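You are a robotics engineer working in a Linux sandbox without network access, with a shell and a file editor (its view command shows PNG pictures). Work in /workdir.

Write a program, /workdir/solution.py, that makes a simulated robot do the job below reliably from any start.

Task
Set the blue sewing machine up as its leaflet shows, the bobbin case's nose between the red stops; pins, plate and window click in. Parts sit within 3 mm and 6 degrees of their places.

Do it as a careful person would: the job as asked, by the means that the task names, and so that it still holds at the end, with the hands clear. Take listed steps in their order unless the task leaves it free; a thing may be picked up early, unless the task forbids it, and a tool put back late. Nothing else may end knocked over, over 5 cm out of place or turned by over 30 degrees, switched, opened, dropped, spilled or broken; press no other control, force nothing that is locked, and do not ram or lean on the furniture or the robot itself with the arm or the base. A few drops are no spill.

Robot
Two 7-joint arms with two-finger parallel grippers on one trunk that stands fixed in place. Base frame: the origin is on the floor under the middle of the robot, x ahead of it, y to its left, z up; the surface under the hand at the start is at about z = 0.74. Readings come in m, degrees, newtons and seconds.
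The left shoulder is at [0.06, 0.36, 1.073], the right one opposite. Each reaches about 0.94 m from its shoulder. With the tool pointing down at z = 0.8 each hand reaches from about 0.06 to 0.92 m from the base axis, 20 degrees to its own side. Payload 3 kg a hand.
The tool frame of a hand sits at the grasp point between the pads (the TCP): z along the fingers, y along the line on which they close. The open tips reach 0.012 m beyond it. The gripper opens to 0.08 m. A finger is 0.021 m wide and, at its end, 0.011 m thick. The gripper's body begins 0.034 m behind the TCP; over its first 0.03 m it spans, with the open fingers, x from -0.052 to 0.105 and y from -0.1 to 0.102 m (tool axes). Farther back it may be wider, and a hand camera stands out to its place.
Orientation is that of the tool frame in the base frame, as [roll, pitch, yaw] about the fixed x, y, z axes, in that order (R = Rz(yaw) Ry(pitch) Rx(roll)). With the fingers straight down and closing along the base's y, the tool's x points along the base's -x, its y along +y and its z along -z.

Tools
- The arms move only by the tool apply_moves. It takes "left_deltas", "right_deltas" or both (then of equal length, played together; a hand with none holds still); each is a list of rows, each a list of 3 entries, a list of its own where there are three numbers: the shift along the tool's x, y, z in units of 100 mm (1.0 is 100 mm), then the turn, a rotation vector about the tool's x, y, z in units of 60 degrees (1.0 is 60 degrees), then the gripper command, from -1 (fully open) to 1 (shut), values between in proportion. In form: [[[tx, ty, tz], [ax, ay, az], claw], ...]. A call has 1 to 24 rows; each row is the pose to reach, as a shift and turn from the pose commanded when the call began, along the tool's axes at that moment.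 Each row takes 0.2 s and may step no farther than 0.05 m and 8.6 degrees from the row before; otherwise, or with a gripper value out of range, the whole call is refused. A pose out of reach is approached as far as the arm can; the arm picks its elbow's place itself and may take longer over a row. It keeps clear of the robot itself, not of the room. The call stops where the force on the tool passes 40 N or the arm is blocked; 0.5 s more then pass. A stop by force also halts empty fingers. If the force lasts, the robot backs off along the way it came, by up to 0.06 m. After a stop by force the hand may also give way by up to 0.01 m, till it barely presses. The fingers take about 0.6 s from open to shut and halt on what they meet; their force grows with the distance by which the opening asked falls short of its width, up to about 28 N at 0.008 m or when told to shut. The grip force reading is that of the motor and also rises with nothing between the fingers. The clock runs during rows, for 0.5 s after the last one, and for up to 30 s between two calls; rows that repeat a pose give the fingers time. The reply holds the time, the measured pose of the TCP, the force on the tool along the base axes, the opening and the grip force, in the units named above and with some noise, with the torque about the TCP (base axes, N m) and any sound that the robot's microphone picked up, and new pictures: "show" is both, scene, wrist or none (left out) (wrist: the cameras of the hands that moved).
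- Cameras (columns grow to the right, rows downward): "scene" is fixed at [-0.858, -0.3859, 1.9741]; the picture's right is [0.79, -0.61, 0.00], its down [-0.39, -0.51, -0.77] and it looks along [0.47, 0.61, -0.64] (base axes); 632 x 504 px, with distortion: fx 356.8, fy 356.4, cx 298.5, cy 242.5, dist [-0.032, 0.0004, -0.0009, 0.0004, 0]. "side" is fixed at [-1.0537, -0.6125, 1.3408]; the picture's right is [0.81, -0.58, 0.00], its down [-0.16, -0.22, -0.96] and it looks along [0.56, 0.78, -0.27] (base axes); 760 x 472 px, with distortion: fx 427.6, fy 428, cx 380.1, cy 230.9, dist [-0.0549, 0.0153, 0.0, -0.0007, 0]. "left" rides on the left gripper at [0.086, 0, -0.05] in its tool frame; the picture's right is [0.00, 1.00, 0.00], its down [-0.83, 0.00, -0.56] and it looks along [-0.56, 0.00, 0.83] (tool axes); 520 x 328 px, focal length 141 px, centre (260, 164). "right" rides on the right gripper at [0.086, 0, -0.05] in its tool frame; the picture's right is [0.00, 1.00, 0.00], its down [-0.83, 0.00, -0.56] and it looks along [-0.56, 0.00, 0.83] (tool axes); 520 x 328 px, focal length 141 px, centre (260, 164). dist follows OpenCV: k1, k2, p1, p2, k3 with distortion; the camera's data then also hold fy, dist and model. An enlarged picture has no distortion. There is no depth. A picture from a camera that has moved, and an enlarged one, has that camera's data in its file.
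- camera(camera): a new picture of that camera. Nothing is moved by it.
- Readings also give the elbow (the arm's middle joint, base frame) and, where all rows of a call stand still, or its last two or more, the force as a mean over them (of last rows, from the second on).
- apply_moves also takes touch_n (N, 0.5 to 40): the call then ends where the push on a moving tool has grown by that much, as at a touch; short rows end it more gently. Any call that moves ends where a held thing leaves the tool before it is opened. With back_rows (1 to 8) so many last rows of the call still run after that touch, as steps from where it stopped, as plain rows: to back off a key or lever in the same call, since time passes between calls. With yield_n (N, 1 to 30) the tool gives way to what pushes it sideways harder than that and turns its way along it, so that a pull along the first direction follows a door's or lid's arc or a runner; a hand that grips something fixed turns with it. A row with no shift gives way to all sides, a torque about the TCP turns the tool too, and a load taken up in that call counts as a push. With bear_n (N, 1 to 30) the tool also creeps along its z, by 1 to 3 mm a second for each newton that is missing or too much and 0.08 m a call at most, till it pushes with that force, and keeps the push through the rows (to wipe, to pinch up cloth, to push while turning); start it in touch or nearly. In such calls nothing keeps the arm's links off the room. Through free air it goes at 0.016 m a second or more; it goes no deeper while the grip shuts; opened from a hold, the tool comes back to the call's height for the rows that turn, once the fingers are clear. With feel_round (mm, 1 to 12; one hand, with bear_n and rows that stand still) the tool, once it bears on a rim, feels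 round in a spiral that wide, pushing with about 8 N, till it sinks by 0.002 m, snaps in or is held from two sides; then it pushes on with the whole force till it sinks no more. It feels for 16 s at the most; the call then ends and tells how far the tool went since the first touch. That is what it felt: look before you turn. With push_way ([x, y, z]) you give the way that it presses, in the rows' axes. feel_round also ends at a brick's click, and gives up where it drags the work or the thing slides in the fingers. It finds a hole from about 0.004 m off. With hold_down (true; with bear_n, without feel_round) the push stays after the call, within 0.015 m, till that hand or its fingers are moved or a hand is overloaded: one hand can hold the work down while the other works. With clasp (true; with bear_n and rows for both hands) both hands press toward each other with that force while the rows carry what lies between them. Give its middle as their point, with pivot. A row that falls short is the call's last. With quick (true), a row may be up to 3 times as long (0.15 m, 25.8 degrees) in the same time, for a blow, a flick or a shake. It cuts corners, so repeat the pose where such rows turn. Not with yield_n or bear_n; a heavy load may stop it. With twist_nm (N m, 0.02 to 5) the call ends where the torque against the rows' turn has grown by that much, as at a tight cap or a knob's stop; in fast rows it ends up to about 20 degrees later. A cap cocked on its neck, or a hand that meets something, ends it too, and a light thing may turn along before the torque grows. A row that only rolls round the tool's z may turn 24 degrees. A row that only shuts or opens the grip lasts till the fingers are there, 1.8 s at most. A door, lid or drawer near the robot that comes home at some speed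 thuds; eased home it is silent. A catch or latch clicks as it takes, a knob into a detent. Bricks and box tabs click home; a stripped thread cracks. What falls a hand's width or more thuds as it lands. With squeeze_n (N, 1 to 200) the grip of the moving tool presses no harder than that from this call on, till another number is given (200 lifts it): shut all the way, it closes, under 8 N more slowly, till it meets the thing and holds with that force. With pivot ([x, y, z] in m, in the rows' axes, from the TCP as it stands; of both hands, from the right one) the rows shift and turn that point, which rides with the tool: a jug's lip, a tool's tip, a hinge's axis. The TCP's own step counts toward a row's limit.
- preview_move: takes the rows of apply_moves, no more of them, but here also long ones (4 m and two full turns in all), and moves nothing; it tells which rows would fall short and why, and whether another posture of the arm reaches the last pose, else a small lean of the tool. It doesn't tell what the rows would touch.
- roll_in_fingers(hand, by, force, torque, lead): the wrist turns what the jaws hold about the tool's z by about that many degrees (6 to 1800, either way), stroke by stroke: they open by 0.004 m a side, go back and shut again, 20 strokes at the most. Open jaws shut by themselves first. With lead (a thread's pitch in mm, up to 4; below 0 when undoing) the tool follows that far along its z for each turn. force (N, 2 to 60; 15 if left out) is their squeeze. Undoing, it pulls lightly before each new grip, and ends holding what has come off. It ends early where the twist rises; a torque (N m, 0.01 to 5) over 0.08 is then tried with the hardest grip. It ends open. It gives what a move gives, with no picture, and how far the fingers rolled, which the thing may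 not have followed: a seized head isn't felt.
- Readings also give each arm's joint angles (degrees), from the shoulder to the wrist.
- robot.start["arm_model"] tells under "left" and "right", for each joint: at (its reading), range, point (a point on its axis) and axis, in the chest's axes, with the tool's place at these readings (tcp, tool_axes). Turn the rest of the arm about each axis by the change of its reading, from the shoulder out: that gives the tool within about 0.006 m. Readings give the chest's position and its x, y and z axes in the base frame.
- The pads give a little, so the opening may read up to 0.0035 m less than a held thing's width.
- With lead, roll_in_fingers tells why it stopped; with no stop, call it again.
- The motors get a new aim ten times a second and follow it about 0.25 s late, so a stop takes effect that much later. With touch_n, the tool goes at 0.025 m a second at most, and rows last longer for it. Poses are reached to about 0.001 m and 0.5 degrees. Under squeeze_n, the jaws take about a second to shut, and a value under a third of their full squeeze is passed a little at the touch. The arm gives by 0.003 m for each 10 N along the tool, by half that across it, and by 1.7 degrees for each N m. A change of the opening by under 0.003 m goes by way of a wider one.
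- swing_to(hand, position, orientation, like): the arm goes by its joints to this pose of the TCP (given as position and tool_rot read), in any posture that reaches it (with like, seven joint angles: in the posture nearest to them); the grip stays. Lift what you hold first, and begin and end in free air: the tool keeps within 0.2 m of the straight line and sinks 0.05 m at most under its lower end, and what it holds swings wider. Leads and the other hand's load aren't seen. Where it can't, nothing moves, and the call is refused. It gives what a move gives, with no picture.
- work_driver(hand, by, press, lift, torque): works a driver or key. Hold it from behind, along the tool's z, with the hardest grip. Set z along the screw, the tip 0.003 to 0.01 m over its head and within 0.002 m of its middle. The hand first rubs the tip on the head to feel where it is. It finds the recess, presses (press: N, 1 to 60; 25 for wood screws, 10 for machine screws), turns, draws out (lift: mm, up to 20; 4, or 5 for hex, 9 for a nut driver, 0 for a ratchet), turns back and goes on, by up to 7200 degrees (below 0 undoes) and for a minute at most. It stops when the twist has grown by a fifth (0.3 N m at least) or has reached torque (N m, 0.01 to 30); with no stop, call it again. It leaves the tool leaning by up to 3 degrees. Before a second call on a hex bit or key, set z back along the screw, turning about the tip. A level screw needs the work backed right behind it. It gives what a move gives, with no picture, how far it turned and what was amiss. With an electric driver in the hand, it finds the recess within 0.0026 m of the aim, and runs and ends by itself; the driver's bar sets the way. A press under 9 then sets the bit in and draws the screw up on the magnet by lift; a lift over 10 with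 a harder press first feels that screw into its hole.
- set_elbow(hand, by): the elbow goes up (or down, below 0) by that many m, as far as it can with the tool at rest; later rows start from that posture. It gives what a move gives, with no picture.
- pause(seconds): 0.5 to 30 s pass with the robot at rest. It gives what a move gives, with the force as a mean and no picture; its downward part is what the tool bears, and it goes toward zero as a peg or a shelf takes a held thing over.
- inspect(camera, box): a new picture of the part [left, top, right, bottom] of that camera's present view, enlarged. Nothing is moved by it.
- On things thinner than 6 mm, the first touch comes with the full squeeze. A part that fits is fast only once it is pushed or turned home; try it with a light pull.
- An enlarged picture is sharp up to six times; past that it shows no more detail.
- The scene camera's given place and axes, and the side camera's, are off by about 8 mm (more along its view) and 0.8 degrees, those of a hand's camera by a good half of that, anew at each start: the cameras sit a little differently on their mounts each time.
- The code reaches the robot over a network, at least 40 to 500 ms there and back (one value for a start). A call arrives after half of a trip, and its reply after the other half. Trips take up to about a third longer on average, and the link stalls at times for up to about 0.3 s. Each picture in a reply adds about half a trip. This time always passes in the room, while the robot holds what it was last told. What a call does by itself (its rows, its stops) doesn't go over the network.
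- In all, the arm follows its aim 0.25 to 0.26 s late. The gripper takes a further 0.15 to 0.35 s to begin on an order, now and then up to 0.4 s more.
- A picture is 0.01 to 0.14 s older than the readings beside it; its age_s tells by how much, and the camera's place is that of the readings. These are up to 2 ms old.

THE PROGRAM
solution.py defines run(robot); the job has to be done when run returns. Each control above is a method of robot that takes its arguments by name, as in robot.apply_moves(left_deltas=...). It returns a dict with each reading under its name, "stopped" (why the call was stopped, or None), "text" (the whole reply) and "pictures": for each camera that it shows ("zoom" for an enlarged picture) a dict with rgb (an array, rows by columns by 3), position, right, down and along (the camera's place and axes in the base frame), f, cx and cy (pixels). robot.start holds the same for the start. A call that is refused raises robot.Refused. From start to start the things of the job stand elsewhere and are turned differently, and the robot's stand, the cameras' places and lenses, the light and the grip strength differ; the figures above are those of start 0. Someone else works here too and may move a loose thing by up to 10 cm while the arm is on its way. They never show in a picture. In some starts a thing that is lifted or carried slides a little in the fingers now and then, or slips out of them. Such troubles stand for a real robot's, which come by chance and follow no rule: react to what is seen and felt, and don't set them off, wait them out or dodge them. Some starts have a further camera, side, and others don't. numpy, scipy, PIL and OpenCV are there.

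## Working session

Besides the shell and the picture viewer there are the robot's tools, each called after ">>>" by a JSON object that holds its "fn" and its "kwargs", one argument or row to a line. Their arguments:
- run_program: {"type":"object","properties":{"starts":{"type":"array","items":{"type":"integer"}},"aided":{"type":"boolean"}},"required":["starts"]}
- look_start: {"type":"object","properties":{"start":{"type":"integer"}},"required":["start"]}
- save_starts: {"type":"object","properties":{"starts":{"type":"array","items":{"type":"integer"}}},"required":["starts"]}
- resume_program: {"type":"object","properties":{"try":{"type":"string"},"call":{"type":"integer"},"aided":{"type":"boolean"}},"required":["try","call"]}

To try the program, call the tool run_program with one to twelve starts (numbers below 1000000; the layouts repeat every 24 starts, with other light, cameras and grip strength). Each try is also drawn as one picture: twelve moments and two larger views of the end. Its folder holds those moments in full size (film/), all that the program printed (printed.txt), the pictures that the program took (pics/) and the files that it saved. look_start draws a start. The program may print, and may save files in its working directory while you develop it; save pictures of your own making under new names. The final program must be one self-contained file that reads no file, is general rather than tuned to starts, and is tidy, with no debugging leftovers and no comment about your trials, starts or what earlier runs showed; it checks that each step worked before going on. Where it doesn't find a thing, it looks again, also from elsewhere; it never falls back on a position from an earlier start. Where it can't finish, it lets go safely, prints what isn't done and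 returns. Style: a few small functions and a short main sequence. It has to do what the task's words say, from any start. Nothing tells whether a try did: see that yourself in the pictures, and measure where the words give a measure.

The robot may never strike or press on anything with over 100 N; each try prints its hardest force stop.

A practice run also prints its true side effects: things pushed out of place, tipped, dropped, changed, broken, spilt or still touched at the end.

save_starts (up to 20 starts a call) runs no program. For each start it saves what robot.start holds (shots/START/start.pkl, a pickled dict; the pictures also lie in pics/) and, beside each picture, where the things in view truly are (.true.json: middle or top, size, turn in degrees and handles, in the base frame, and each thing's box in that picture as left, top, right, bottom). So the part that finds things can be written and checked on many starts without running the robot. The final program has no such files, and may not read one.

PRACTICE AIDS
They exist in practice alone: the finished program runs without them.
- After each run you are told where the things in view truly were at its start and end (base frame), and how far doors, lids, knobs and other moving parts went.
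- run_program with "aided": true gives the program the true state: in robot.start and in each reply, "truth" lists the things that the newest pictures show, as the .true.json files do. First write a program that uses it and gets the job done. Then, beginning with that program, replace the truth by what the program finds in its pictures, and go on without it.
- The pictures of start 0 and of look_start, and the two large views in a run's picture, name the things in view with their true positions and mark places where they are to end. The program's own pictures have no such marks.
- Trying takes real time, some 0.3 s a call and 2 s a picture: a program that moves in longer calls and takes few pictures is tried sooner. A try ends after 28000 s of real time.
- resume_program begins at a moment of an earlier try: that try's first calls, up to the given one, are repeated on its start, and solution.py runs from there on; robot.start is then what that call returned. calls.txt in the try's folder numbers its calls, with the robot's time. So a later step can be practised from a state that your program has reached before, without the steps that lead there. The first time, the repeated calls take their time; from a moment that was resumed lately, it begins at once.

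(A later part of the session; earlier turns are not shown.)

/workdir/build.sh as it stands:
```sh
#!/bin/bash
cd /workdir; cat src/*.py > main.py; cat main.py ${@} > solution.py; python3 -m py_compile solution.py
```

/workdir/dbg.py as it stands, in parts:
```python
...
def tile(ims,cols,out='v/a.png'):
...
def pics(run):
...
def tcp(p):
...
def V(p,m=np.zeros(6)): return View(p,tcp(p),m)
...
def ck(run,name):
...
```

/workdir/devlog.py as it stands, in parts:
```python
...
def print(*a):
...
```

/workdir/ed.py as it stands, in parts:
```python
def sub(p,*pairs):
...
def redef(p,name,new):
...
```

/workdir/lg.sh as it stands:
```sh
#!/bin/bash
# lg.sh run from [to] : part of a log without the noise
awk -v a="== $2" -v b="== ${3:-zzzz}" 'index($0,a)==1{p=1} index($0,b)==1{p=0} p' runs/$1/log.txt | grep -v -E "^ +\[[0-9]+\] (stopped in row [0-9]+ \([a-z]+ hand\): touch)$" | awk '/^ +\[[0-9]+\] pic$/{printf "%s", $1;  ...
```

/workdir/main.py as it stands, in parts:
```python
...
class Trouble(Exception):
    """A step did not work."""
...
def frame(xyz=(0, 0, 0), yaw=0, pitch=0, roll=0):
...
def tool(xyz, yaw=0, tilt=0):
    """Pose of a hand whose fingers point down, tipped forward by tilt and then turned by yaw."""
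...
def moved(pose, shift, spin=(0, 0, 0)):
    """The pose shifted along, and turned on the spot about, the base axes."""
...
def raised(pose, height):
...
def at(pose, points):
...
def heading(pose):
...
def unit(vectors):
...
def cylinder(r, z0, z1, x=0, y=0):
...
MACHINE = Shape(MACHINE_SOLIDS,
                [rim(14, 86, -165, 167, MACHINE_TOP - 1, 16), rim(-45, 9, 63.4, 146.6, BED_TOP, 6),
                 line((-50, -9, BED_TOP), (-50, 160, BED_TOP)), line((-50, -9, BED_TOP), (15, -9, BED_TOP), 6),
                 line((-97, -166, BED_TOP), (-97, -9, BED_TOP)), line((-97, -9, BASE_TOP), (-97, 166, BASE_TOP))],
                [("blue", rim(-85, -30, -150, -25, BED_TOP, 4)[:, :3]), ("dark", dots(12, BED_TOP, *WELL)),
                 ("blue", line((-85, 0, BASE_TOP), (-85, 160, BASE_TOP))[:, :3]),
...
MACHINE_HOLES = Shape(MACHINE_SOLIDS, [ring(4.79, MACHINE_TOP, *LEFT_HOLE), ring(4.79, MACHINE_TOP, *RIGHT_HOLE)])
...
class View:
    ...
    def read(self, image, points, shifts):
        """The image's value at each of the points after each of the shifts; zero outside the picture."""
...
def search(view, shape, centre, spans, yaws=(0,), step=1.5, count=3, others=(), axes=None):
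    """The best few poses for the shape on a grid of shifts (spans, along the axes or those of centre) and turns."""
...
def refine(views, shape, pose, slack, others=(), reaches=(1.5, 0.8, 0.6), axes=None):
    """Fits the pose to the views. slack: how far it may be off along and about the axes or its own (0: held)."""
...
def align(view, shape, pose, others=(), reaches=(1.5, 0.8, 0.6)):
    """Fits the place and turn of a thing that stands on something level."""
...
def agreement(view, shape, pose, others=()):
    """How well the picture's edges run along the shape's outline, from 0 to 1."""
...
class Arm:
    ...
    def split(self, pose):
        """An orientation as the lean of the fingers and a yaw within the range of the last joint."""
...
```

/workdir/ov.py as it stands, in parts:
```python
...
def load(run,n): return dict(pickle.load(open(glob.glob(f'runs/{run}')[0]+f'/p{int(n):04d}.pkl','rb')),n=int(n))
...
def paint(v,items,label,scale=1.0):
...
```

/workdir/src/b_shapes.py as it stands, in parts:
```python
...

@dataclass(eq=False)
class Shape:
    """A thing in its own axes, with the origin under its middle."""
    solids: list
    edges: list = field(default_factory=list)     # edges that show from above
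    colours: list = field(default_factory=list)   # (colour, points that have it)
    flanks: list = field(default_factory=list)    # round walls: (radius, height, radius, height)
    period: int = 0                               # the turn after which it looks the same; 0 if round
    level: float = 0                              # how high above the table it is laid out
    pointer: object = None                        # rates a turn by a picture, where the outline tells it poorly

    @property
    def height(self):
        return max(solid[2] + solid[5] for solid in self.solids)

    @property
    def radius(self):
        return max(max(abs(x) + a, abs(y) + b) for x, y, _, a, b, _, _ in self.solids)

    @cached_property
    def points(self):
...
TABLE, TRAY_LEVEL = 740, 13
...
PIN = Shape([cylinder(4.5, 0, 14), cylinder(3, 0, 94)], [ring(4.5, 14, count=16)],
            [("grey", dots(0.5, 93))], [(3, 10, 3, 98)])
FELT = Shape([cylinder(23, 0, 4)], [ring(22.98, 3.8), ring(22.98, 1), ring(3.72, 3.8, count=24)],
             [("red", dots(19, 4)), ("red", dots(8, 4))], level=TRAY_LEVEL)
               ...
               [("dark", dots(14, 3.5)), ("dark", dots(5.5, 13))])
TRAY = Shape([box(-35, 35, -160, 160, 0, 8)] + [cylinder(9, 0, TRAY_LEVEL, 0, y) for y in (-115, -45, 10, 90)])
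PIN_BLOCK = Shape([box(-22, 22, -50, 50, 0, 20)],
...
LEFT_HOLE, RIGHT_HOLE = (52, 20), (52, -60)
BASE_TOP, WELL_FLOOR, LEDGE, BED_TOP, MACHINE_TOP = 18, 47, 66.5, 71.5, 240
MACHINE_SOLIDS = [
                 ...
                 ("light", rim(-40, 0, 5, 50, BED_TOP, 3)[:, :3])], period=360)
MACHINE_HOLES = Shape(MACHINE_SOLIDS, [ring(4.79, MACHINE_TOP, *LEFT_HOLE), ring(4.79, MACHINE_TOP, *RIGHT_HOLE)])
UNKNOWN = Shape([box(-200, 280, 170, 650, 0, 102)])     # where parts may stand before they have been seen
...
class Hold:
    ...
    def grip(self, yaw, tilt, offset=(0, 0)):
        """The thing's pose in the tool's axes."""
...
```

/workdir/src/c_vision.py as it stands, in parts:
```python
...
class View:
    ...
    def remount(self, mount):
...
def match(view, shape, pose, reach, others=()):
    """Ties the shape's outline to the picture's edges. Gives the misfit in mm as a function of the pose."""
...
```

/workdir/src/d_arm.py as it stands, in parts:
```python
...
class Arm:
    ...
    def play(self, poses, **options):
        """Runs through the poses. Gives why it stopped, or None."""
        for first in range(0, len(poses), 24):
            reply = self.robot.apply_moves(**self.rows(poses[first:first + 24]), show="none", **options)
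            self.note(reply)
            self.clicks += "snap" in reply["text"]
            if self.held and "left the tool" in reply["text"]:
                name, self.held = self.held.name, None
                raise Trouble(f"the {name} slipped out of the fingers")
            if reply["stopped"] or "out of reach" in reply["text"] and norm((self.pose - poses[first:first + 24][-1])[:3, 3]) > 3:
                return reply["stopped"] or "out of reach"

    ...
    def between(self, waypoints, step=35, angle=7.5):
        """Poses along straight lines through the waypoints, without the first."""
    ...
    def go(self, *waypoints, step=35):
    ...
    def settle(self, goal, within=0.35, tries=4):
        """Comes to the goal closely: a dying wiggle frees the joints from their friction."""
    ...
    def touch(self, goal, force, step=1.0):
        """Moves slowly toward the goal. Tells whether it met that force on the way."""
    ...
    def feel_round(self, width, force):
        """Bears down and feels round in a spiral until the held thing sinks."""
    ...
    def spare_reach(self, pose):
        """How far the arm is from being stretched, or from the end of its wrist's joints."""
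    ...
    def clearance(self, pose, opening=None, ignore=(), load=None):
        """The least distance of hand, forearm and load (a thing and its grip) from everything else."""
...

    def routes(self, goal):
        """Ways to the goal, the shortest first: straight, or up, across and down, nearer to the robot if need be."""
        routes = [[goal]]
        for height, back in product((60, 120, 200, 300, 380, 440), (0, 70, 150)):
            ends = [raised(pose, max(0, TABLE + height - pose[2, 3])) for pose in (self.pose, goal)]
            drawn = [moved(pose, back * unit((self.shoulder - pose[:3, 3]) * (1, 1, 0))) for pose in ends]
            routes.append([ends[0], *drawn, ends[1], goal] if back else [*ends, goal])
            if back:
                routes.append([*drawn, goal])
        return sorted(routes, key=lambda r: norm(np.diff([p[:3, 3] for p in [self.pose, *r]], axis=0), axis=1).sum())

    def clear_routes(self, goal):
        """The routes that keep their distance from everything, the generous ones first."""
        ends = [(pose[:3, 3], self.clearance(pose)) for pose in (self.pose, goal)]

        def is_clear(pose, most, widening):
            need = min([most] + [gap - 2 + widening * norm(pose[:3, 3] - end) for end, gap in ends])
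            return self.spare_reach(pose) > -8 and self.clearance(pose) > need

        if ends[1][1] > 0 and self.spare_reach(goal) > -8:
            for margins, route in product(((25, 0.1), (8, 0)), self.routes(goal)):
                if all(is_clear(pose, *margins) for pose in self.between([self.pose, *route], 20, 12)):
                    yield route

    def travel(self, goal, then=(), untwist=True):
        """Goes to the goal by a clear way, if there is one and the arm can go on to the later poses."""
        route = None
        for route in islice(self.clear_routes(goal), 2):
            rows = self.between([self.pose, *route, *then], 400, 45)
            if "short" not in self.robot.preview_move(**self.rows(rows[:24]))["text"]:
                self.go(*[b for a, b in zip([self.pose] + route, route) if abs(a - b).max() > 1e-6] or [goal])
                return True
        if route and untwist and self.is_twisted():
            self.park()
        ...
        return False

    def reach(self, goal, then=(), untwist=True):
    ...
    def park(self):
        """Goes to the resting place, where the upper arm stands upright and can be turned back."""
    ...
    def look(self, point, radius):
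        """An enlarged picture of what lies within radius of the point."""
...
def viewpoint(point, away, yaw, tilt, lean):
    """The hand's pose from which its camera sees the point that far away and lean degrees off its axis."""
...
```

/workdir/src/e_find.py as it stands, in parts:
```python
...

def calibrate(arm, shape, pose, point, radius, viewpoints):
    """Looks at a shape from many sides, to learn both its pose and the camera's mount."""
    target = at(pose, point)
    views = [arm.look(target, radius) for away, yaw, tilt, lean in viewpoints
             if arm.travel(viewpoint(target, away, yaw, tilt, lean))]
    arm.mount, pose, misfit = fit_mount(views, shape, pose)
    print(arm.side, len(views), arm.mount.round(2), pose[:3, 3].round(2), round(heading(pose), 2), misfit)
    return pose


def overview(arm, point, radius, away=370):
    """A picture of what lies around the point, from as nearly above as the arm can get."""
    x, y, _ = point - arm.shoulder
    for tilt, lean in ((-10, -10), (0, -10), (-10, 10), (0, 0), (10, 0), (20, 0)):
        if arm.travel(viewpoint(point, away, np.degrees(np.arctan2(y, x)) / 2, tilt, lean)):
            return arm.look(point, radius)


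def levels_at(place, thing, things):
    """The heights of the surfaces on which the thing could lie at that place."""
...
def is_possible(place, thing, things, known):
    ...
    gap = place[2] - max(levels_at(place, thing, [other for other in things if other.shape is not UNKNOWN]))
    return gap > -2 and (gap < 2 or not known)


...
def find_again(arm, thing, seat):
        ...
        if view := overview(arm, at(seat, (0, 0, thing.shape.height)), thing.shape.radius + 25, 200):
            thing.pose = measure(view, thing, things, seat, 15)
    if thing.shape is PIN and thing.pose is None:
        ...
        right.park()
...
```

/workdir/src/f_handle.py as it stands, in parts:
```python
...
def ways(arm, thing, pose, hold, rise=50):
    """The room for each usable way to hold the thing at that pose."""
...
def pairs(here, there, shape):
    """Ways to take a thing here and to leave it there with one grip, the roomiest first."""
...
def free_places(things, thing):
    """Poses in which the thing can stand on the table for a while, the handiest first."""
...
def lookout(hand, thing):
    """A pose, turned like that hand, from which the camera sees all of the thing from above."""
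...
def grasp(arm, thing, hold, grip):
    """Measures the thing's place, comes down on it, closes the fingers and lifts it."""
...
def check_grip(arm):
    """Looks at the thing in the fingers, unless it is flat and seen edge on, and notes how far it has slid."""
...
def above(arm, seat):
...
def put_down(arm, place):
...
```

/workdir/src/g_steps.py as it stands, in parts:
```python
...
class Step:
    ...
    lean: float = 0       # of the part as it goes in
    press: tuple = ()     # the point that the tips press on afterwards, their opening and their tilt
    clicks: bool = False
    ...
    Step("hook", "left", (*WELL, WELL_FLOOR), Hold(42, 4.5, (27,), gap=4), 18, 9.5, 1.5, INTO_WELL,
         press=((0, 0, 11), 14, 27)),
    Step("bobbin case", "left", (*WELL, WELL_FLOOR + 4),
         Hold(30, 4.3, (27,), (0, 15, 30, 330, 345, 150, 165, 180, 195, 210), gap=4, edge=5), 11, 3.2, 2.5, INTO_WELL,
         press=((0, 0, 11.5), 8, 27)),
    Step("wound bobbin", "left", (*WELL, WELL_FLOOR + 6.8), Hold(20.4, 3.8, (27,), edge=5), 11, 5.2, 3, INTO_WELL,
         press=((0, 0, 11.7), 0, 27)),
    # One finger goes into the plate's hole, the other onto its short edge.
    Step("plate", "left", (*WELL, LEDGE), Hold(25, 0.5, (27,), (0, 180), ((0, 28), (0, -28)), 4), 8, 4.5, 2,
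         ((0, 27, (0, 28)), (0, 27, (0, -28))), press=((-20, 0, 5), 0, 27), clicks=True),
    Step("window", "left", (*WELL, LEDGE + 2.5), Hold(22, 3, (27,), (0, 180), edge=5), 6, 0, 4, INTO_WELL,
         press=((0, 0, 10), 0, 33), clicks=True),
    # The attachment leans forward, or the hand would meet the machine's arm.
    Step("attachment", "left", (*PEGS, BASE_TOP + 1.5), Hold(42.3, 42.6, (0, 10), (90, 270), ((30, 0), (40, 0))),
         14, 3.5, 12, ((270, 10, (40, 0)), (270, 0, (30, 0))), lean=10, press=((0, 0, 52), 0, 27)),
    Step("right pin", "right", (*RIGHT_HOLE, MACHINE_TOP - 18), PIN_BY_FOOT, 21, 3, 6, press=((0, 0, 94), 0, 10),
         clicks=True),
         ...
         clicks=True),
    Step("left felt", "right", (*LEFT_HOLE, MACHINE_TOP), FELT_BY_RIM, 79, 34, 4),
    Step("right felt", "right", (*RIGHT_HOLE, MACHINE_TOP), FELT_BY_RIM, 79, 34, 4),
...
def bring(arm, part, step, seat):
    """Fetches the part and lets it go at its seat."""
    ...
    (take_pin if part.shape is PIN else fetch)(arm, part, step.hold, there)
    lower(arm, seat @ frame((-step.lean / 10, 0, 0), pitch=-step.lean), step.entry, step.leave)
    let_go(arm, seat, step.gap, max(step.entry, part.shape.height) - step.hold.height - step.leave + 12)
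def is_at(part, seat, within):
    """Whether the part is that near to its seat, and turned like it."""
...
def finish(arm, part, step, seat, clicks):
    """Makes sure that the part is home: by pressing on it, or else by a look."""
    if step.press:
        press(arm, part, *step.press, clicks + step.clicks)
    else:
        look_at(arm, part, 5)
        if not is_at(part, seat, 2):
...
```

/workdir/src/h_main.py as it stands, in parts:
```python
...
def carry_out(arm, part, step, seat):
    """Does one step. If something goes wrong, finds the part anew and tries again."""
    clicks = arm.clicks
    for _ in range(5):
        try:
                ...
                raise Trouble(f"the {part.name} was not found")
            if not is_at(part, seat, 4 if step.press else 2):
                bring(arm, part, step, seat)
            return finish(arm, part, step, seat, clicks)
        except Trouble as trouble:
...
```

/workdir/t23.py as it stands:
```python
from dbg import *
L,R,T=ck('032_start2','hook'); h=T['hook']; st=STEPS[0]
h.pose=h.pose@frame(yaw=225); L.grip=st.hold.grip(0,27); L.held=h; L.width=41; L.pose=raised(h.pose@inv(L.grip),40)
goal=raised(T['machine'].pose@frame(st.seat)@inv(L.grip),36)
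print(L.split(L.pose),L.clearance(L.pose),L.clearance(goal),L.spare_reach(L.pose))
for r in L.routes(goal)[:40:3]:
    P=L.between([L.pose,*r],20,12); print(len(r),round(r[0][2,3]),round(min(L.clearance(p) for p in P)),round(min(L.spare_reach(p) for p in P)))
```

```bash
cd /workdir; python3 - <<'E'
from ed import *
f='src/d_arm.py'
redef(f,'    routes','''
    def routes(self, goal):
        """Ways to the goal, the shortest first: straight, or up, across and down, nearer to the robot if need be."""
        def aside(pose, height, back):
            lifted = raised(pose, max(0, TABLE + height - pose[2, 3]))
            return moved(lifted, back * unit((self.shoulder - pose[:3, 3]) * (1, 1, 0)))

        routes = [[goal]]
        for height, back in product((60, 120, 200, 300, 380, 440), (0, 70, 150)):
            starts = [[aside(self.pose, height, 0)], [], [aside(self.pose, 0, back)]][:3 if back else 1]
            ends = [[aside(goal, height, 0)], [], [aside(goal, 0, back)]][:3 if back else 1]
            across = [aside(self.pose, height, back), aside(goal, height, back)]
            routes += [[*start, *across, *end, goal] for start, end in product(starts, ends)]
        return sorted(routes, key=lambda r: norm(np.diff([p[:3, 3] for p in [self.pose, *r]], axis=0), axis=1).sum())
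''')
redef(f,'    clear_routes','''
    def clear_routes(self, goal):
        """The routes that keep their distance from everything, the generous ones first."""
        ends, verdicts = [(pose[:3, 3], self.clearance(pose)) for pose in (self.pose, goal)], {}

        def has_room(pose, most, widening):
            need = min([most] + [gap - 2 + widening * norm(pose[:3, 3] - end) for end, gap in ends])
            return self.spare_reach(pose) > -8 and self.clearance(pose) > need

        def is_clear(start, end, margins):
            key = start.tobytes(), end.tobytes(), margins
            if key not in verdicts:
                verdicts[key] = all(has_room(pose, *margins) for pose in self.between([start, end], 20, 12))
            return verdicts[key]

        if ends[1][1] > 0 and self.spare_reach(goal) > -8:
            for margins, route in product(((25, 0.1), (8, 0)), self.routes(goal)):
                if all(is_clear(start, end, margins) for start, end in zip([self.pose] + route, route)):
                    yield route
''')
sub(f,'''self.clicks += "snap" in reply["text"]''','''self.clicks += reply["text"].count("snap") - reply["text"].count("pop")''')
f='src/b_shapes.py'
sub(f,"= 18, 47, 66.5, 71.5, 240","= 18.3, 47.4, 67.3, 72, 240"," + [cylinder(9, 0, TRAY_LEVEL, 0, y) for y in (-115, -45, 10, 90)])",")")
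f='src/e_find.py'
sub(f,"(gap < 2 or not known)","(gap < 6 or not known)")
redef(f,'measure','''
def measure(view, thing, things, guess, span=10, depth=14):
    """The thing's pose from a close view, if it is within span beside the guess and within depth above or below it."""
    shape, others = thing.shape, [other for other in things if other.shape is PIN and other is not thing]
    for pose in search(view, shape, guess, (span, span, depth), (-6, 0, 6) if shape.period else (0,), 1, 1, others):
        levels = [guess[2, 3], TABLE + TRAY_LEVEL] + levels_at(pose[:3, 3], thing, things)
        pose = align(view, shape, rest(view, shape, pose, levels, others) if depth else pose, others)
        print("  measure", thing.name, (pose - guess)[:3, 3], round(heading(inv(guess) @ pose), 1), round(agreement(view, shape, pose, others), 2))
        if agreement(view, shape, pose, others) > 0.55:
            return pose
''')
redef(f,'rest','''
def rest(view, shape, pose, levels, others):
    """Tells the height of a thing by its size in the picture. If one of the levels is near, it rests on that."""
    pose = refine([view], shape, pose, (9, 9, 15, 0, 0, 0), others)
    ray, drop = pose[:3, 3] - view.eye, min(np.subtract(levels, pose[2, 3]), key=abs)
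    return moved(pose, ray / ray[2] * drop) if abs(drop) < 5 else pose
''')
sub(f,"measure(view, thing, things, seat, 15)","measure(view, thing, things, seat, 15, 0)")
f='src/f_handle.py'
redef(f,'pick','''
def best_room(rooms, there, shape):
    return max((rooms[way] for way, _ in pairs(rooms, there, shape)), default=0)


def pick(arm, thing, hold, there):
    """Takes the thing in a way that suits one of the ways there. Tells whether the arm could get at it."""
    here, best = ways(arm, thing, thing.pose, hold), {}
    for way, later in pairs(here, there, thing.shape):
        best.setdefault(way, later)
    for way, later in islice(best.items(), 4):
        hand = thing.pose @ inv(hold.grip(*way))
        arm.other.park()
        arm.opening = hold.width + 2 * hold.gap
        if any(arm.travel(pose, [hand]) for pose in (lookout(hand, thing), raised(hand, thing.shape.height + 50))):
            print(" ", arm.side, "way", way, round(here[way], 1), later, round(there[later], 1))
            thing.pose = thing.pose @ frame(yaw=way[0] - later[0])
            grasp(arm, thing, hold, hold.grip(*later))
            return True
    return False
''')
redef(f,'fetch','''
def relay(arm, thing, hold, there, least):
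    """Lets the hand that has most room, and more than least, set the thing where the arm can grip it as it needs."""
    loose = hold if thing.shape is FELT else replace(hold, tilts=(0, 15, -15, 27, -27, 40, -40, 50, -50))
    rooms = {helper: max(ways(helper, thing, thing.pose, loose).values(), default=0) for helper in (arm, arm.other)}
    helper = max(rooms, key=rooms.get)
    places = (place for place in free_places(arm.things, thing)
              if best_room(ways(arm, thing, place, hold), there, thing.shape) > 3)
    for place in islice(places, 4 * (rooms[helper] > least)):
        if pick(helper, thing, loose, ways(helper, thing, place, loose)):
            return put_down(helper, place)


def fetch(arm, thing, hold, there):
    """Gets the thing into the arm's hand, held in one of the ways there."""
    room = best_room(ways(arm, thing, thing.pose, hold), there, thing.shape)
    if room < 3:
        relay(arm, thing, hold, there, 2 * room)
    if not pick(arm, thing, hold, there):
        relay(arm, thing, hold, there, 0)
        if not pick(arm, thing, hold, there):
            raise Trouble(f"neither hand can get at the {thing.name}")
''')
redef(f,'lower','''
def lower(arm, seat, entry, leave, shy):
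    """Brings the held thing to entry above its seat and shy short of it, then down to leave above it.

    If it catches on a rim, feels round for the way in."""
    arm.reach(raised(seat @ inv(arm.grip), entry + 18), [seat @ inv(arm.grip)])
    check_grip(arm)
    hand = seat @ inv(arm.grip)
    start = raised(seat @ frame((-shy, 0, 0)) @ inv(arm.grip), entry)
    if not arm.touch(start, 3, 4):
        arm.settle(start)
    for width in (3, 5, None):
        if not arm.touch(raised(arm.pose, max(leave - 1 - above(arm, seat), -8)), 3) and above(arm, seat) > leave + 1:
            arm.touch(raised(arm.pose, leave - 1 - above(arm, seat)), 4, 3)
        print("  lowered", (arm.pose - hand)[:3, 3])
        if above(arm, seat) < leave + 2:
            break
        if not width:
            raise Trouble(f"the {arm.held.name} does not go in")
        arm.feel_round(width, 8)
    centred = raised(hand, above(arm, seat) + 0.5)
    if norm((arm.pose - centred)[:2, 3]) > 1 and not arm.touch(centred, 3):
        arm.settle(centred, 0.5, 1)
        print("  lowered", (arm.pose - hand)[:3, 3])
''')
redef(f,'rub','''
def rub(arm, shift, radius, force):
    """Presses down, and circles and twists while it goes by the shift, so that a part under the tips finds its seat."""
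    angles = np.linspace(0, 4 * np.pi, 23)
    sizes = radius * np.minimum(1, np.minimum(angles, angles[::-1]) / 2)
    arm.play([moved(arm.pose, shift * min(1, a / 4) + size * np.array([np.cos(a), np.sin(a), 0]), (0, 0, 3 * size * np.sin(a / 2)))
              for a, size in zip(angles, sizes)], bear_n=force, push_way=(-arm.pose[2, :3]).tolist())
    arm.go(raised(arm.pose, 5))
''')
redef(f,'press','''
def press(arm, part, seat, point, opening, tilt, clicks):
    """Presses on the point of a part with the finger tips until it is down and there have been that many clicks."""
    arm.opening, snaps = opening, arm.clicks < clicks
    tips = frame((-10.5 * np.clip(tilt / 15, -1, 1), 0, -12))
    hand, home = (tool(at(pose, point), 0, tilt) @ tips for pose in (part.pose, seat))
    arm.reach(raised(hand, 22))
    for radius in (2, 3, 4, None):
        arm.touch(raised(hand, 7), 3, 4)
        arm.touch(raised(hand, -6), 12 if snaps else 3)
        height = (arm.pose - home)[2, 3]
        print("  pressed", (arm.pose - home)[:3, 3], arm.clicks)
        is_home = arm.clicks >= clicks if snaps else -1.5 < height < 0.8
        if is_home or height < -4 or not radius:
            break
        rub(arm, (home - hand)[:3, 3] * (1, 1, 0), radius, 8 + radius if snaps else 3 + radius)
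        hand = home
    arm.go(raised(arm.pose, 22))
    if not is_home:
        raise Trouble(f"the {part.name} is not home")
''')
f='src/g_steps.py'
sub(f,"    press: tuple","    shy: float = 0        # how far toward the robot it keeps on the way in\n    press: tuple",
"press=((0, 0, 11), 14, 27)","shy=1.5, press=((0, 0, 10), 14, 27)","(0, 0, 11.5), 8","(0, 0, 10.6), 8","(0, 0, 11.7), 0","(0, 0, 11.2), 0",
"8, 4.5, 2,","9, 5.3, 2,","6, 0, 4, INTO","6, 0.5, 4, INTO","79, 34, 4","79, 35, 4","BASE_TOP + 1.5","BASE_TOP + 1.2",
"step.entry, step.leave)","step.entry, step.leave, step.shy)",
'''    if step.press:
        press(arm, part, *step.press, clicks + step.clicks)
    else:''','''    if step.press:
        if not (step.clicks and arm.clicks > clicks):
            press(arm, part, seat, *step.press, clicks + step.clicks)
    else:''')
E
./build.sh; python3 t23.py | head -1; cat >> t23.py <<'E'
import time; t=time.time(); r=next(L.clear_routes(goal)); print([p[:3,3].round() for p in r],time.time()-t)
E
python3 t23.py | tail -1; ./build.sh devlog.py d1.py
```

```text
[ -19.09   19.09    0.   -135.  ] 12.332589856391108 6.745089582489186 36.48829411207157
4 860 -3 38Traceback (most recent call last):
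  File "/workdir/t23.py", line 8, in <module>
    import time; t=time.time(); r=next(L.clear_routes(goal)); print([p[:3,3].round() for p in r],time.time()-t)
                                  ~~~~^^^^^^^^^^^^^^^^^^^^^^
StopIteration
```

>>> {"fn": "run_program", "kwargs": {
  "starts": [0,3,5]
}}

```text
start 0: the program ran to its end; ended at 311 s after 180 calls; force stops 1, the hardest at 40 N; side effects: none; picture: runs/034_start0/film.png
truly, at the start (base frame, m): rotary hook middle [0.564, 0.068, 0.746], turned -2.0 degrees; bobbin case middle [0.568, 0.171, 0.746], turned 163.0 degrees; wound bobbin middle [0.561, 0.228, 0.746], turned -105.0 degrees; bare bobbin middle [0.564, 0.324, 0.746], turned -115.0 degrees; flat-bed attachment middle [0.812, 0.263, 0.766], turned 92.0 degrees; spool felt middle [0.69, 0.18, 0.755], turned -90.0 degrees; spool felt middle [0.69, 0.11, 0.755], turned -90.0 degrees; sewing cone middle [0.804, 0.398, 0.788], turned 13.0 degrees; thread spool middle [0.712, 0.015, 0.768], turned 77.0 degrees; spool holder middle [0.63, 0.004, 0.746], turned -112.0 degrees; hook plate middle [0.69, 0.315, 0.755], turned -90.0 degrees; bobbin window middle [0.69, 0.235, 0.758], turned -90.0 degrees; spool pin middle [0.837, 0.102, 0.793], turned -86.0 degrees; spool pin middle [0.84, 0.047, 0.793], turned -86.0 degrees; blue sewing machine stitch dial middle [0.665, -0.312, 0.875], turned to 0.0 degrees (shut 0.0, open 240.0); blue sewing machine handwheel middle [0.708, -0.374, 0.925], turned to 0.0 degrees (shut 0.0, open 360.0)
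truly, at the end (base frame, m): rotary hook middle [0.641, -0.096, 0.793], turned 0.0 degrees; bobbin case middle [0.646, -0.097, 0.797], turned -87.0 degrees; wound bobbin middle [0.64, -0.097, 0.8], turned -130.0 degrees; bare bobbin middle [0.564, 0.324, 0.746], turned -115.0 degrees; flat-bed attachment middle [0.812, 0.263, 0.766], turned 92.0 degrees; spool felt middle [0.69, 0.18, 0.755], turned -90.0 degrees; spool felt middle [0.69, 0.11, 0.755], turned -90.0 degrees; sewing cone middle [0.804, 0.398, 0.788], turned 13.0 degrees; thread spool middle [0.712, 0.015, 0.768], turned 77.0 degrees; spool holder middle [0.63, 0.004, 0.746], turned -112.0 degrees; hook plate middle [0.64, -0.099, 0.808], turned -90.0 degrees; bobbin window middle [0.69, 0.235, 0.758], turned -90.0 degrees; spool pin middle [0.837, 0.102, 0.793], turned -86.0 degrees; spool pin middle [0.84, 0.047, 0.793], turned -86.0 degrees; blue sewing machine handwheel middle [0.708, -0.374, 0.925], turned to -0.0 degrees (shut 0.0, open 360.0); blue sewing machine stitch dial middle [0.665, -0.312, 0.875], turned to 0.0 degrees (shut 0.0, open 240.0)
truly, parts that move: blue sewing machine stitch dial turns from 0 (shut) to 240 (open) degrees: 0 at the start, 0 to 0 on the way, 0 at the end; blue sewing machine handwheel turns from 0 (shut) to 360 (open) degrees: 0 at the start, 0 to 0 on the way, -0 at the end
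Trying again: the plate is not home.
Trying again: neither hand can get at the plate.
Stopped: the left hand was stopped: stopped in row 17 (left hand): the force on the tool passed its limit at 40 N (the readings are from after the stop); the commanded pose is now the measured one. Not fitted: plate, window, attachment, right pin, left pin, left felt, right felt, spool, cone, bare bobbin, spool holder.

start 3: the program ran to its end; ended at 25 s after 22 calls; force stops 0; side effects: none; picture: runs/034_start3/film.png
truly, at the start (base frame, m): rotary hook middle [0.519, 0.085, 0.746], turned -6.0 degrees; bobbin case middle [0.577, 0.064, 0.746], turned -169.0 degrees; wound bobbin middle [0.596, 0.196, 0.746], turned -100.0 degrees; bare bobbin middle [0.607, 0.25, 0.746], turned -116.0 degrees; flat-bed attachment middle [0.535, 0.307, 0.766], turned 88.0 degrees; spool felt middle [0.682, 0.254, 0.755], turned -87.0 degrees; spool felt middle [0.685, 0.184, 0.755], turned -87.0 degrees; sewing cone middle [0.827, 0.391, 0.788], turned 163.0 degrees; thread spool middle [0.678, 0.07, 0.768], turned 73.0 degrees; spool holder middle [0.822, 0.199, 0.746], turned -157.0 degrees; hook plate middle [0.675, 0.389, 0.755], turned -87.0 degrees; bobbin window middle [0.679, 0.309, 0.758], turned -87.0 degrees; spool pin middle [0.785, 0.129, 0.793], turned -62.0 degrees; spool pin middle [0.811, 0.081, 0.793], turned -62.0 degrees; blue sewing machine stitch dial middle [0.665, -0.262, 0.875], turned to 0.0 degrees (shut 0.0, open 240.0); blue sewing machine middle [0.658, -0.15, 0.869], turned -90.0 degrees
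truly, at the end (base frame, m): rotary hook middle [0.519, 0.085, 0.746], turned -6.0 degrees; bobbin case middle [0.577, 0.064, 0.746], turned -169.0 degrees; wound bobbin middle [0.596, 0.196, 0.746], turned -100.0 degrees; bare bobbin middle [0.607, 0.25, 0.746], turned -116.0 degrees; flat-bed attachment middle [0.535, 0.307, 0.766], turned 88.0 degrees; spool felt middle [0.682, 0.254, 0.755], turned -87.0 degrees; spool felt middle [0.685, 0.184, 0.755], turned -87.0 degrees; sewing cone middle [0.827, 0.391, 0.788], turned 163.0 degrees; thread spool middle [0.678, 0.07, 0.768], turned 73.0 degrees; spool holder middle [0.822, 0.199, 0.746], turned -157.0 degrees; hook plate middle [0.675, 0.389, 0.755], turned -87.0 degrees; bobbin window middle [0.679, 0.309, 0.758], turned -87.0 degrees; spool pin middle [0.785, 0.129, 0.793], turned -62.0 degrees; spool pin middle [0.811, 0.081, 0.793], turned -62.0 degrees; blue sewing machine handwheel middle [0.708, -0.324, 0.925], turned to 0.0 degrees (shut 0.0, open 360.0); blue sewing machine stitch dial middle [0.665, -0.262, 0.875], turned to 0.0 degrees (shut 0.0, open 240.0)
truly, parts that move: blue sewing machine stitch dial turns from 0 (shut) to 240 (open) degrees: 0 at the start, 0 to 0 on the way, 0 at the end; blue sewing machine handwheel turns from 0 (shut) to 360 (open) degrees: 0 at the start, 0 to 0 on the way, 0 at the end
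Stopped: too few pictures show what the camera is measured by. Not fitted: hook, bobbin case, wound bobbin, plate, window, attachment, right pin, left pin, left felt, right felt, spool, cone, bare bobbin, spool holder.

start 5: the program ran to its end; ended at 702 s after 326 calls; force stops 0; side effects: none; picture: runs/034_start5/film.png
truly, at the start (base frame, m): rotary hook middle [0.632, -0.016, 0.746], turned 17.0 degrees; bobbin case middle [0.61, 0.12, 0.746], turned -162.0 degrees; wound bobbin middle [0.589, 0.199, 0.746], turned -102.0 degrees; bare bobbin middle [0.646, 0.26, 0.746], turned -23.0 degrees; flat-bed attachment middle [0.859, 0.255, 0.766], turned 102.0 degrees; spool felt middle [0.734, 0.174, 0.755], turned -94.0 degrees; spool felt middle [0.729, 0.104, 0.755], turned -94.0 degrees; sewing cone middle [0.59, 0.255, 0.788], turned 138.0 degrees; thread spool middle [0.699, -0.013, 0.768], turned 175.0 degrees; spool holder middle [0.561, -0.132, 0.746], turned 45.0 degrees; hook plate middle [0.744, 0.308, 0.755], turned -94.0 degrees; bobbin window middle [0.738, 0.229, 0.758], turned -94.0 degrees; spool pin middle [0.836, 0.052, 0.793], turned -85.0 degrees; spool pin middle [0.841, -0.002, 0.793], turned -85.0 degrees; blue sewing machine stitch dial middle [0.715, -0.362, 0.875], turned to 0.0 degrees (shut 0.0, open 240.0); blue sewing machine middle [0.708, -0.25, 0.869], turned -90.0 degrees
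truly, at the end (base frame, m): rotary hook middle [0.69, -0.145, 0.793], turned 17.0 degrees; bobbin case middle [0.694, -0.145, 0.797], turned -90.0 degrees; wound bobbin middle [0.688, -0.145, 0.8], turned -158.0 degrees; bare bobbin middle [0.646, 0.26, 0.746], turned -23.0 degrees; flat-bed attachment middle [0.859, 0.255, 0.766], turned 102.0 degrees; spool felt middle [0.734, 0.174, 0.755], turned -94.0 degrees; spool felt middle [0.729, 0.104, 0.755], turned -94.0 degrees; sewing cone middle [0.59, 0.255, 0.788], turned 138.0 degrees; thread spool middle [0.699, -0.013, 0.768], turned 175.0 degrees; spool holder middle [0.561, -0.132, 0.746], turned 45.0 degrees; hook plate middle [0.69, -0.145, 0.81], turned -90.0 degrees; bobbin window middle [0.69, -0.145, 0.815], turned -90.0 degrees; spool pin middle [0.836, 0.052, 0.793], turned -85.0 degrees; spool pin middle [0.841, -0.002, 0.793], turned -85.0 degrees; blue sewing machine handwheel middle [0.758, -0.424, 0.925], turned to -0.0 degrees (shut 0.0, open 360.0); blue sewing machine stitch dial middle [0.715, -0.362, 0.875], turned to 0.0 degrees (shut 0.0, open 240.0)
truly, parts that move: blue sewing machine stitch dial turns from 0 (shut) to 240 (open) degrees: 0 at the start, 0 to 0 on the way, 0 at the end; blue sewing machine handwheel turns from 0 (shut) to 360 (open) degrees: 0 at the start, 0 to 0 on the way, -0 at the end
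Trying again: the window is not home.
Trying again: the window is not home.
Trying again: the window is not home.
Trying again: the window is not home.
Trying again: the window is not home.
Stopped: the window could not be fitted. Not fitted: window, attachment, right pin, left pin, left felt, right felt, spool, cone, bare bobbin, spool holder.
```

```bash
cd /workdir; ./sm.sh 034 | cut -c1-300; ./lg.sh 034_start0 plate | head -30; cat runs/034_start3/log.txt | head -20; ./lg.sh 034_start5 window | head -20
```

```text
-- 034_start0
hook       57 m(-0.5,-0.7,0;0;0.89) L(-1,-0.3,10.5) L(0.5,0.2,11.2) P(0) 
bbin case  83 m(-0.3,0.6,0;-0.5;0.87) L(0.5,0.5,2.8) P(-0.1) 
nd bobbin 104 m(0.2,-0.2,0;0;0.98) L(-0.1,-0.4,8.4) L(3.1,0.6,4.5) L(-0.4,0.5,4.8) P(-0.2) 
plate     132 m(-0.1,-0.1,0;0.1;0.97) L(-0.6,-0.9,6.4) L(-0.4,-0.1,7.1) P(4.6) P(-4) P(-5.1) !!the plate is not home. m(-0.5,-6.2,0;-0.3;0.65) !!neither hand can get at the plate. FORCE !!the left hand was stopped: stopped in row 17 (left hand): th FORCE 
end       180 
-- 034_start3
end        22 
-- 034_start5
hook       58 m(-0.1,-0.1,0;0;0.87) L(-1.3,0,8.4) L(-0.1,-0.2,8.6) P(0.2) 
bbin case  84 m(-1.2,-1,0;-0.5;0.71) h(0.3>0.8;0.1,-0.8,0.7) PUT m(-2.1,-0.3,0;0.5;0.92) L(0.3,0.4,2.9) P(0.1) 
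nd bobbin 124 m(0.3,0.6,0;0;0.98) L(-0.9,-0.2,8) L(3.6,0.8,3.9) L(0.5,0.9,5.2) P(-0.1) 
plate     152 m(-0.4,0.2,0;0.1;0.96) L(0.6,-0.5,4.8) SNAP P(-0.6) 
window    176 m(0.8,0.2,0;1;0.93) PUT m(-1,0.5,0;0.5;0.91) SNAP L(0.4,0.3,0.1) POP P(-0.1) P(-0.2) P(-0.4) P(-0.4) !!the window is not home. m(0.1,-1.5,0;0;0.84) P(-0.2) P(-0.3) P(0) P(-0.2) !!the window is not home. m(0.6,-0.4,0;0;0.87) P(-0.3) P(-0.1) P(-0.3) P(-0.2) !!the window is not home. m(0.
end       326 
== plate: call 132, clock 216, cpu 71
  left way (0, 27, (0, 28)) 5.5 (0, 27, (0, 28)) 12
[135]  measure plate [-0.09 -0.08  0.  ] 0.1 0.97
  width 26.2
  lowered [-0.63 -0.93  6.4 ]
  lowered [-0.43 -0.13  7.1 ]
  pressed [ 0.98 -0.53  4.64] 0
  pressed [ 0.28 -0.33 -3.96] 0
  pressed [ 0.68 -0.23 -5.06] 0
Trying again: the plate is not home.
[172]  measure plate [-0.54 -6.16  0.  ] -0.3 0.65
Trying again: neither hand can get at the plate.
   [177] stopped in row 17 (left hand): the force on the tool passed its limit at 40 N (the readings are from after the stop)
Stopped: the left hand was stopped: stopped in row 17 (left hand): the force on the tool passed its limit at 40 N (the readings are from after the stop); the commanded po
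== end: call 180, clock 311, cpu 78
   [2] pic
   [7] pic
   [10] pic
   [13] pic
   [16] pic
   [19] pic
Stopped: too few pictures show what the camera is measured by. Not fitted: hook, bobbin case, wound bobbin, plate, window, attachment, right pin, left pin, left felt, right felt, spool, cone, bare bobbin, spool holder.
== end: call 22, clock 25, cpu 3
== window: call 176, clock 340, cpu 80
  left way (0, 15, (0, 0)) 2.4 (0, 15, (0, 0)) 11.4
[179]  measure window [0.76 0.25 0.  ] 1.0 0.93
  width 20.8
  put down [-0.88  0.47 -0.1 ]
  left way (0, 27, (0, 0)) 12.0 (0, 27, (0, 0)) 12
[194]  measure window [-0.98  0.54  0.  ] 0.5 0.91
  width 21.0
   [208] heard: snap / stopped in row 6 (left hand): touch
  lowered [0.44 0.29 0.1 ]
   [209] heard: pop
  pressed [ 0.58 -0.46 -0.08] 1
  pressed [ 0.68 -0.76 -0.18] 1
  pressed [ 0.38  0.74 -0.38] 1
  pressed [ 0.58  0.64 -0.38] 1
Trying again: the window is not home.
[233]  measure window [ 0.11 -1.53  0.  ] 0.0 0.84
  pressed [-0.02 -2.36 -0.18] 1
  pressed [ 0.38  0.04 -0.28] 1
  pressed [ 0.58 -0.26  0.02] 1
```

```bash
cd /workdir; sed -n 168,180p runs/034_start0/calls.txt | tr '\n' ';'; cat > t24.py <<'E'
from ov import *
L,R,T=ck('034_start0','end'); p=load('034_start0',172); print(tcp(p),L.pose,L.joints,p['rep']['left_joint angles'],sep='\n')
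M=inv(T['machine'].pose); print(at(M,tcp(p)[:3,3]),at(M,L.pose[:3,3]),L.clearance(L.pose)); L.pose=tcp(p); print(L.clearance(L.pose))
r=next(L.clear_routes(tool((570,430,1140)))); print([at(M,q[:3,3]).round() for q in r])
import main
main.print=print
P=[q for q in pics('runs/034_start3') if q['cam']=='right']; v=V(P[0])
pose=search(v, MACHINE, frame((700, -200, TABLE)), (200, 250, 0), range(-20, 21, 5), 5, 1)[0]; pose=refine([v], MACHINE, pose, (10, 10, 0, 0, 0, 5), reaches=(6, 4, 3)); print(pose[:3,3],heading(pose))
ims=[]
for q in P[1:]:
    v=V(q); g=search(v,MACHINE_HOLES,pose,(14,14,0),count=1)[0]; g=refine([v],MACHINE_HOLES,g,(9,9,9,0,0,3)); print(g[:3,3],heading(g),agreement(v,MACHINE_HOLES,g)); ims.append(cv2.resize(paint(v,[(MACHINE_HOLES,g,())],''),(290,246)))
tile(ims,5)
E
python3 t24.py
```

```text
168 285.0 s apply_moves;169 287.0 s swing_to;170 287.6 s preview_move;171 291.8 s apply_moves;172 291.9 s inspect;173 295.6 s apply_moves;174 295.9 s preview_move;175 299.9 s apply_moves;176 300.5 s preview_move;177 304.5 s apply_moves;178 306.3 s apply_moves;179 306.8 s preview_move;180 310.8 s apply_moves;[[ -0.95   0.33   0.   610.9 ]
 [  0.33   0.95   0.01 -87.1 ]
 [  0.     0.01  -1.   926.8 ]
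 [  0.     0.     0.     1.  ]]
[[  -1.      0.     -0.01  571.8 ]
 [   0.      1.     -0.    432.5 ]
 [   0.01   -0.     -1.   1137.9 ]
 [   0.      0.      0.      1.  ]]
[-5.2, -7.4, -2.7, 117.1, -0.3, 70.8, -8.0]
[25.7, 38.3, 17.0, 86.0, -12.7, 57.9, 27.1]
[-46.81 112.98 186.8 ] [-85.23 632.63 397.9 ] 431.49770017574747
5.153835440484045
[array([-87., 630., 400.])]
[ 663.17 -142.07  740.  ] 1.2123340617082
[ 653.38 -152.52  747.74] 0.02390798011617209 0.9931901947872817
[ 654.05 -147.67  743.65] 1.0075367555606014 0.5653996476484539
[ 663.55 -144.38  740.41] 2.142108679685502 0.4309813965951162
[ 659.17 -146.18  747.66] -0.04358304583085959 0.9915624333059144
[ 653.16 -145.95  746.01] -0.13897736580873085 0.9891204779370512
```

```bash
cd /workdir; python3 - <<'E'
from dbg import *
exec(open('t23.py').read().split('for r in')[0])
M=inv(T['machine'].pose)
for r in L.routes(goal)[-40::5]:
    P=L.between([L.pose,*r],20,12); c=[L.clearance(p) for p in P]; i=np.argmin(c); print([at(M,q[:3,3]).round().astype(int).tolist() for q in r],round(c[i]),at(M,P[i][:3,3]).round(),round(min(L.spare_reach(p) for p in P)))
for back in (0,10,20,40,70): print(back,[round(L.clearance(moved(goal,back*unit((L.shoulder-goal[:3,3])*(1,1,0))+(0,0,u)))) for u in (0,10,20,40,80)])
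E
```

```text
[ -19.09   19.09    0.   -135.  ] 12.332589856391108 6.745089582489186 36.48829411207157
[[-88, 294, 380], [-136, 198, 380], [-18, 105, 103]] -5 [ 15. 239. 131.] 46
[[44, 224, 300], [-88, 294, 300], [-136, 198, 300], [-18, 105, 300], [-18, 105, 103]] -3 [-18. 105. 143.] 20
[[-18, 257, 440], [-73, 148, 440], [-18, 105, 103]] -6 [ 26. 234. 174.] 38
[[-88, 294, 440], [-136, 198, 440], [-18, 105, 103]] -5 [ 13. 241. 150.] 45
[[-18, 257, 440], [-73, 148, 440], [-18, 105, 440], [-18, 105, 103]] -6 [ 26. 234. 174.] 38
[[44, 224, 440], [-18, 257, 440], [-73, 148, 440], [-73, 148, 103], [-18, 105, 103]] 3 [ 44. 224. 155.] -25
[[44, 224, 380], [-88, 294, 380], [-136, 198, 380], [-18, 105, 380], [-18, 105, 103]] -3 [-18. 105. 143.] -2
[[-88, 294, 60], [-88, 294, 440], [-136, 198, 440], [-18, 105, 103]] 4 [ 11. 241.  60.] 55
0 [7, 5, 0, -3, 8]
10 [11, 12, 7, 4, 15]
20 [11, 19, 14, 11, 22]
40 [11, 21, 29, 27, 38]
70 [12, 21, 31, 51, 61]
```

```bash
cd /workdir; python3 - <<'E'
from ed import *
f='src/d_arm.py'
sub(f,"product(((25, 0.1), (8, 0)), self","product(((25, 0.1), (8, 0), (2.5, 0)), self",
'''                self.go(*[b for a, b in zip([self.pose] + route, route) if abs(a - b).max() > 1e-6] or [goal])
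''','''                self.go(*self.paced([self.pose, *route]))
''','''    def travel(self''','''    def paced(self, route):
        """Poses along the route, the closer together the nearer it comes to anything."""
        poses = [route[0]] + self.between([b for a, b in zip([0] + route, route) if abs(a - b).max() > 1e-6])
        gaps = [self.clearance(pose) for pose in poses]
        return [pose for i in range(len(poses) - 1) for pose in
                self.between(poses[i:i + 2], max(12, 1.5 * min(gaps[i:i + 2])))] or route[-1:]

    def travel(self''')
f='src/c_vision.py'
redef(f,'fit_mount','''
def fit_mount(views, shape, pose, span):
    """The camera mount and the shape's pose (known within span) that best explain all views, and how many do."""
    matches = []
    for view in views:
        for guess in search(view, shape, pose, (span, span, 0), (-2, -1, 0, 1, 2) if shape.period else (0,), count=1):
            guess = refine([view], shape, guess, (9, 9, 9, 0, 0, 3))
            if agreement(view, shape, guess) > 0.65:
                matches.append((view, match(view, shape, guess, 0.6)))

    def misfit(x):
        for view in views:
            view.remount(x[:6])
        return np.concatenate([m(moved(pose, (*x[6:8], 0), (0, 0, x[8]))) for _, m in matches]
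                              + [x[:6] / (8, 8, 8, 1, 1, 1)])

    x = np.zeros(9)
    for scale in (2, 0.2):
        x = least_squares(misfit, x, loss="cauchy", f_scale=scale).x
    print("  mount", len(matches), "of", len(views), np.median(abs(misfit(x))))
    return x[:6], moved(pose, (*x[6:8], 0), (0, 0, x[8])), len(matches)
''')
sub('src/b_shapes.py',"*RIGHT_HOLE)])","*RIGHT_HOLE)],\n                      period=360)")
f='src/e_find.py'
redef(f,'calibrate','''
def calibrate(arm, shape, pose, point, radius, viewpoints):
    """Looks at a shape from many sides, to learn both its pose and the camera's mount."""
    target = at(pose, point)
    views = [arm.look(target, radius) for away, yaw, tilt, lean in viewpoints
             if arm.travel(viewpoint(target, away, yaw, tilt, lean))]
    for span in (22, 6):
        arm.mount, pose, count = fit_mount(views, shape, pose, span)
    print(arm.side, len(views), arm.mount.round(2), pose[:3, 3].round(2), round(heading(pose), 2))
    if count < 4:
        raise Trouble(f"the {arm.side} camera could not be measured")
    return pose
''')
sub(f,'''        if arm.travel(viewpoint(point, away, np.degrees(np.arctan2(y, x)) / 2, tilt, lean)):
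''','''        pose = viewpoint(point, away, np.degrees(np.arctan2(y, x)) / 2, tilt, lean)
        if arm.clearance(pose) > 15 and arm.travel(pose):
''',"(0, 0), (10, 0), (20, 0)):","(0, 0), (0, 10), (10, 0), (20, 0)):")
f='src/f_handle.py'
redef(f,'rub','''
@dataclass
class Press:
    """How the finger tips press on the middle of a part."""
    height: float                 # at which they come to rest above the part's seat
    opening: float = 0
    tilt: float = 27
    sway: tuple = (2.5, 2.5, 0)   # along x, along y and about z, to rub the part in


def rub(arm, shift, sway):
    """Presses down and sways while it goes by the shift, so that a part under the tips finds its seat."""
    poses = []
    for angle in np.linspace(0, 4 * np.pi, 23):
        size = min(1, angle / 2, (4 * np.pi - angle) / 2)
        x, y, twist = size * np.multiply(sway, (np.cos(angle), np.sin(angle), np.sin(angle / 2)))
        poses.append(moved(arm.pose, shift * min(1, angle / 2) + (x, y, 0), (0, 0, twist)))
    arm.play(poses, bear_n=5, push_way=(-arm.pose[2, :3]).tolist())
    arm.go(raised(arm.pose, 5))
''')
redef(f,'press','''
def press(arm, part, seat, how, clicks):
    """Presses on a part until it is down and there have been that many clicks; rubs it if it stands proud."""
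    arm.opening, snaps = how.opening, arm.clicks < clicks
    tips = frame((-10.5 * min(how.tilt / 15, 1), 0, -12))
    hand, home = (tool(at(pose, (0, 0, how.height)), 0, how.tilt) @ tips for pose in (part.pose, seat))
    arm.reach(raised(hand, 22))
    for rubs_left in (2, 1, 0):
        arm.touch(raised(hand, 7), 3, 4)
        arm.touch(raised(hand, -6), 12 if snaps else 3)
        height = (arm.pose - home)[2, 3]
        print("  pressed", (arm.pose - home)[:3, 3], arm.clicks)
        is_home = arm.clicks >= clicks if snaps else -1.5 < height < 0.8
        if is_home or height < -4 or not rubs_left:
            break
        rub(arm, (home - hand)[:3, 3] * (1, 1, 0), how.sway)
        hand = home
    arm.go(raised(arm.pose, 22))
    if not is_home:
        raise Trouble(f"the {part.name} is not home")
''')
f='src/g_steps.py'
sub(f,"    press: tuple = ()     # the point that the tips press on afterwards, their opening and their tilt","    press: Press = None",
"((0, 0, 10), 14, 27)","Press(10, 14)","((0, 0, 10.6), 8, 27)","Press(10.6, 8, sway=(2, 2, 12))","((0, 0, 11.2), 0, 27)","Press(11.2)",
"((-20, 0, 5), 0, 27)","Press(5, 36, sway=(2.5, 1.5, 0))","((0, 0, 10), 0, 33)","Press(10, tilt=33)","((0, 0, 52), 0, 27)","Press(51.5)",
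"((0, 0, 94), 0, 10)","Press(94, tilt=10, sway=(1, 1, 0))","*step.press","step.press","6, 0.5, 4, INTO","6, 2.5, 4, INTO")
f='src/h_main.py'
sub(f,'''    clicks = arm.clicks
''','''    clicks, refit = arm.clicks, False
''','''            if not is_at(part, seat, 4 if step.press else 2):
                bring(arm, part, step, seat)
''','''            if refit or not is_at(part, seat, 4 if step.press else 2):
                refit = False
                bring(arm, part, step, seat)
            refit = True
''')
E
./build.sh; python3 t23.py | tail -1; cat > t25.py <<'E'
from dbg import *
import time
for run in ('034_start3','034_start0','034_start5','032_start2'):
    P=[q for q in pics('runs/'+run) if q['cam']=='right' and q['n']<26]; v=V(P[0]); t=time.time()
    pose=search(v, MACHINE, frame((700, -200, TABLE)), (200, 250, 0), range(-20, 21, 5), 5, 1)[0]; pose=refine([v], MACHINE, pose, (10, 10, 0, 0, 0, 5), reaches=(6, 4, 3)); vs=[V(q) for q in P[1:]]
    for span in (22,6): m,pose,c=fit_mount(vs,MACHINE_HOLES,pose,span); print(m,pose[:3,3],heading(pose),time.time()-t)
E
python3 t25.py
```

```text
[array([640.,  56., 800.]), array([640.,  56., 860.]), array([585., -52., 860.]), array([640., -95., 843.])] 2.486546516418457
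  mount 3 of 5 0.055351269180075574
[-3.36 -2.35  7.09  0.2  -0.13 -0.04] [ 657.8  -150.05  740.  ] -0.0611454170781392 1.9661211967468262
  mount 5 of 5 0.06034434022438309
[-3.42 -2.67  6.76  0.13 -0.12 -0.11] [ 657.76 -150.14  740.  ] 0.03970036220338235 3.0431385040283203
  mount 6 of 6 0.10153812888270086
[-0.11  0.44 -3.05  0.38 -0.31  0.11] [ 657.85 -200.02  740.  ] 0.07454094944419672 1.7053930759429932
  mount 6 of 6 0.10361682700792324
[-0.11  0.44 -3.04  0.38 -0.31  0.11] [ 657.85 -200.02  740.  ] 0.07479973155019394 2.8657896518707275
  mount 5 of 5 0.07601678471390053
[-0.85 -0.85 -3.94 -0.03 -0.29  0.34] [ 707.78 -250.1   740.  ] 0.12829326940006353 1.6713721752166748
  mount 5 of 5 0.07615038800186012
[-0.85 -0.85 -3.94 -0.03 -0.29  0.34] [ 707.78 -250.1   740.  ] 0.12819132481593157 2.714080572128296
  mount 5 of 5 0.060717346510688865
[ 5.35 -1.73  1.72 -0.01  0.14  0.12] [ 658.04 -200.29  740.  ] 0.09510678378391328 1.34104585647583
  mount 5 of 5 0.06016644095488697
[ 5.35 -1.73  1.72 -0.01  0.14  0.12] [ 658.04 -200.29  740.  ] 0.09479588492949848 2.36191725730896
```

```bash
cd /workdir; ./build.sh devlog.py d1.py
```

```text
(no output)
```

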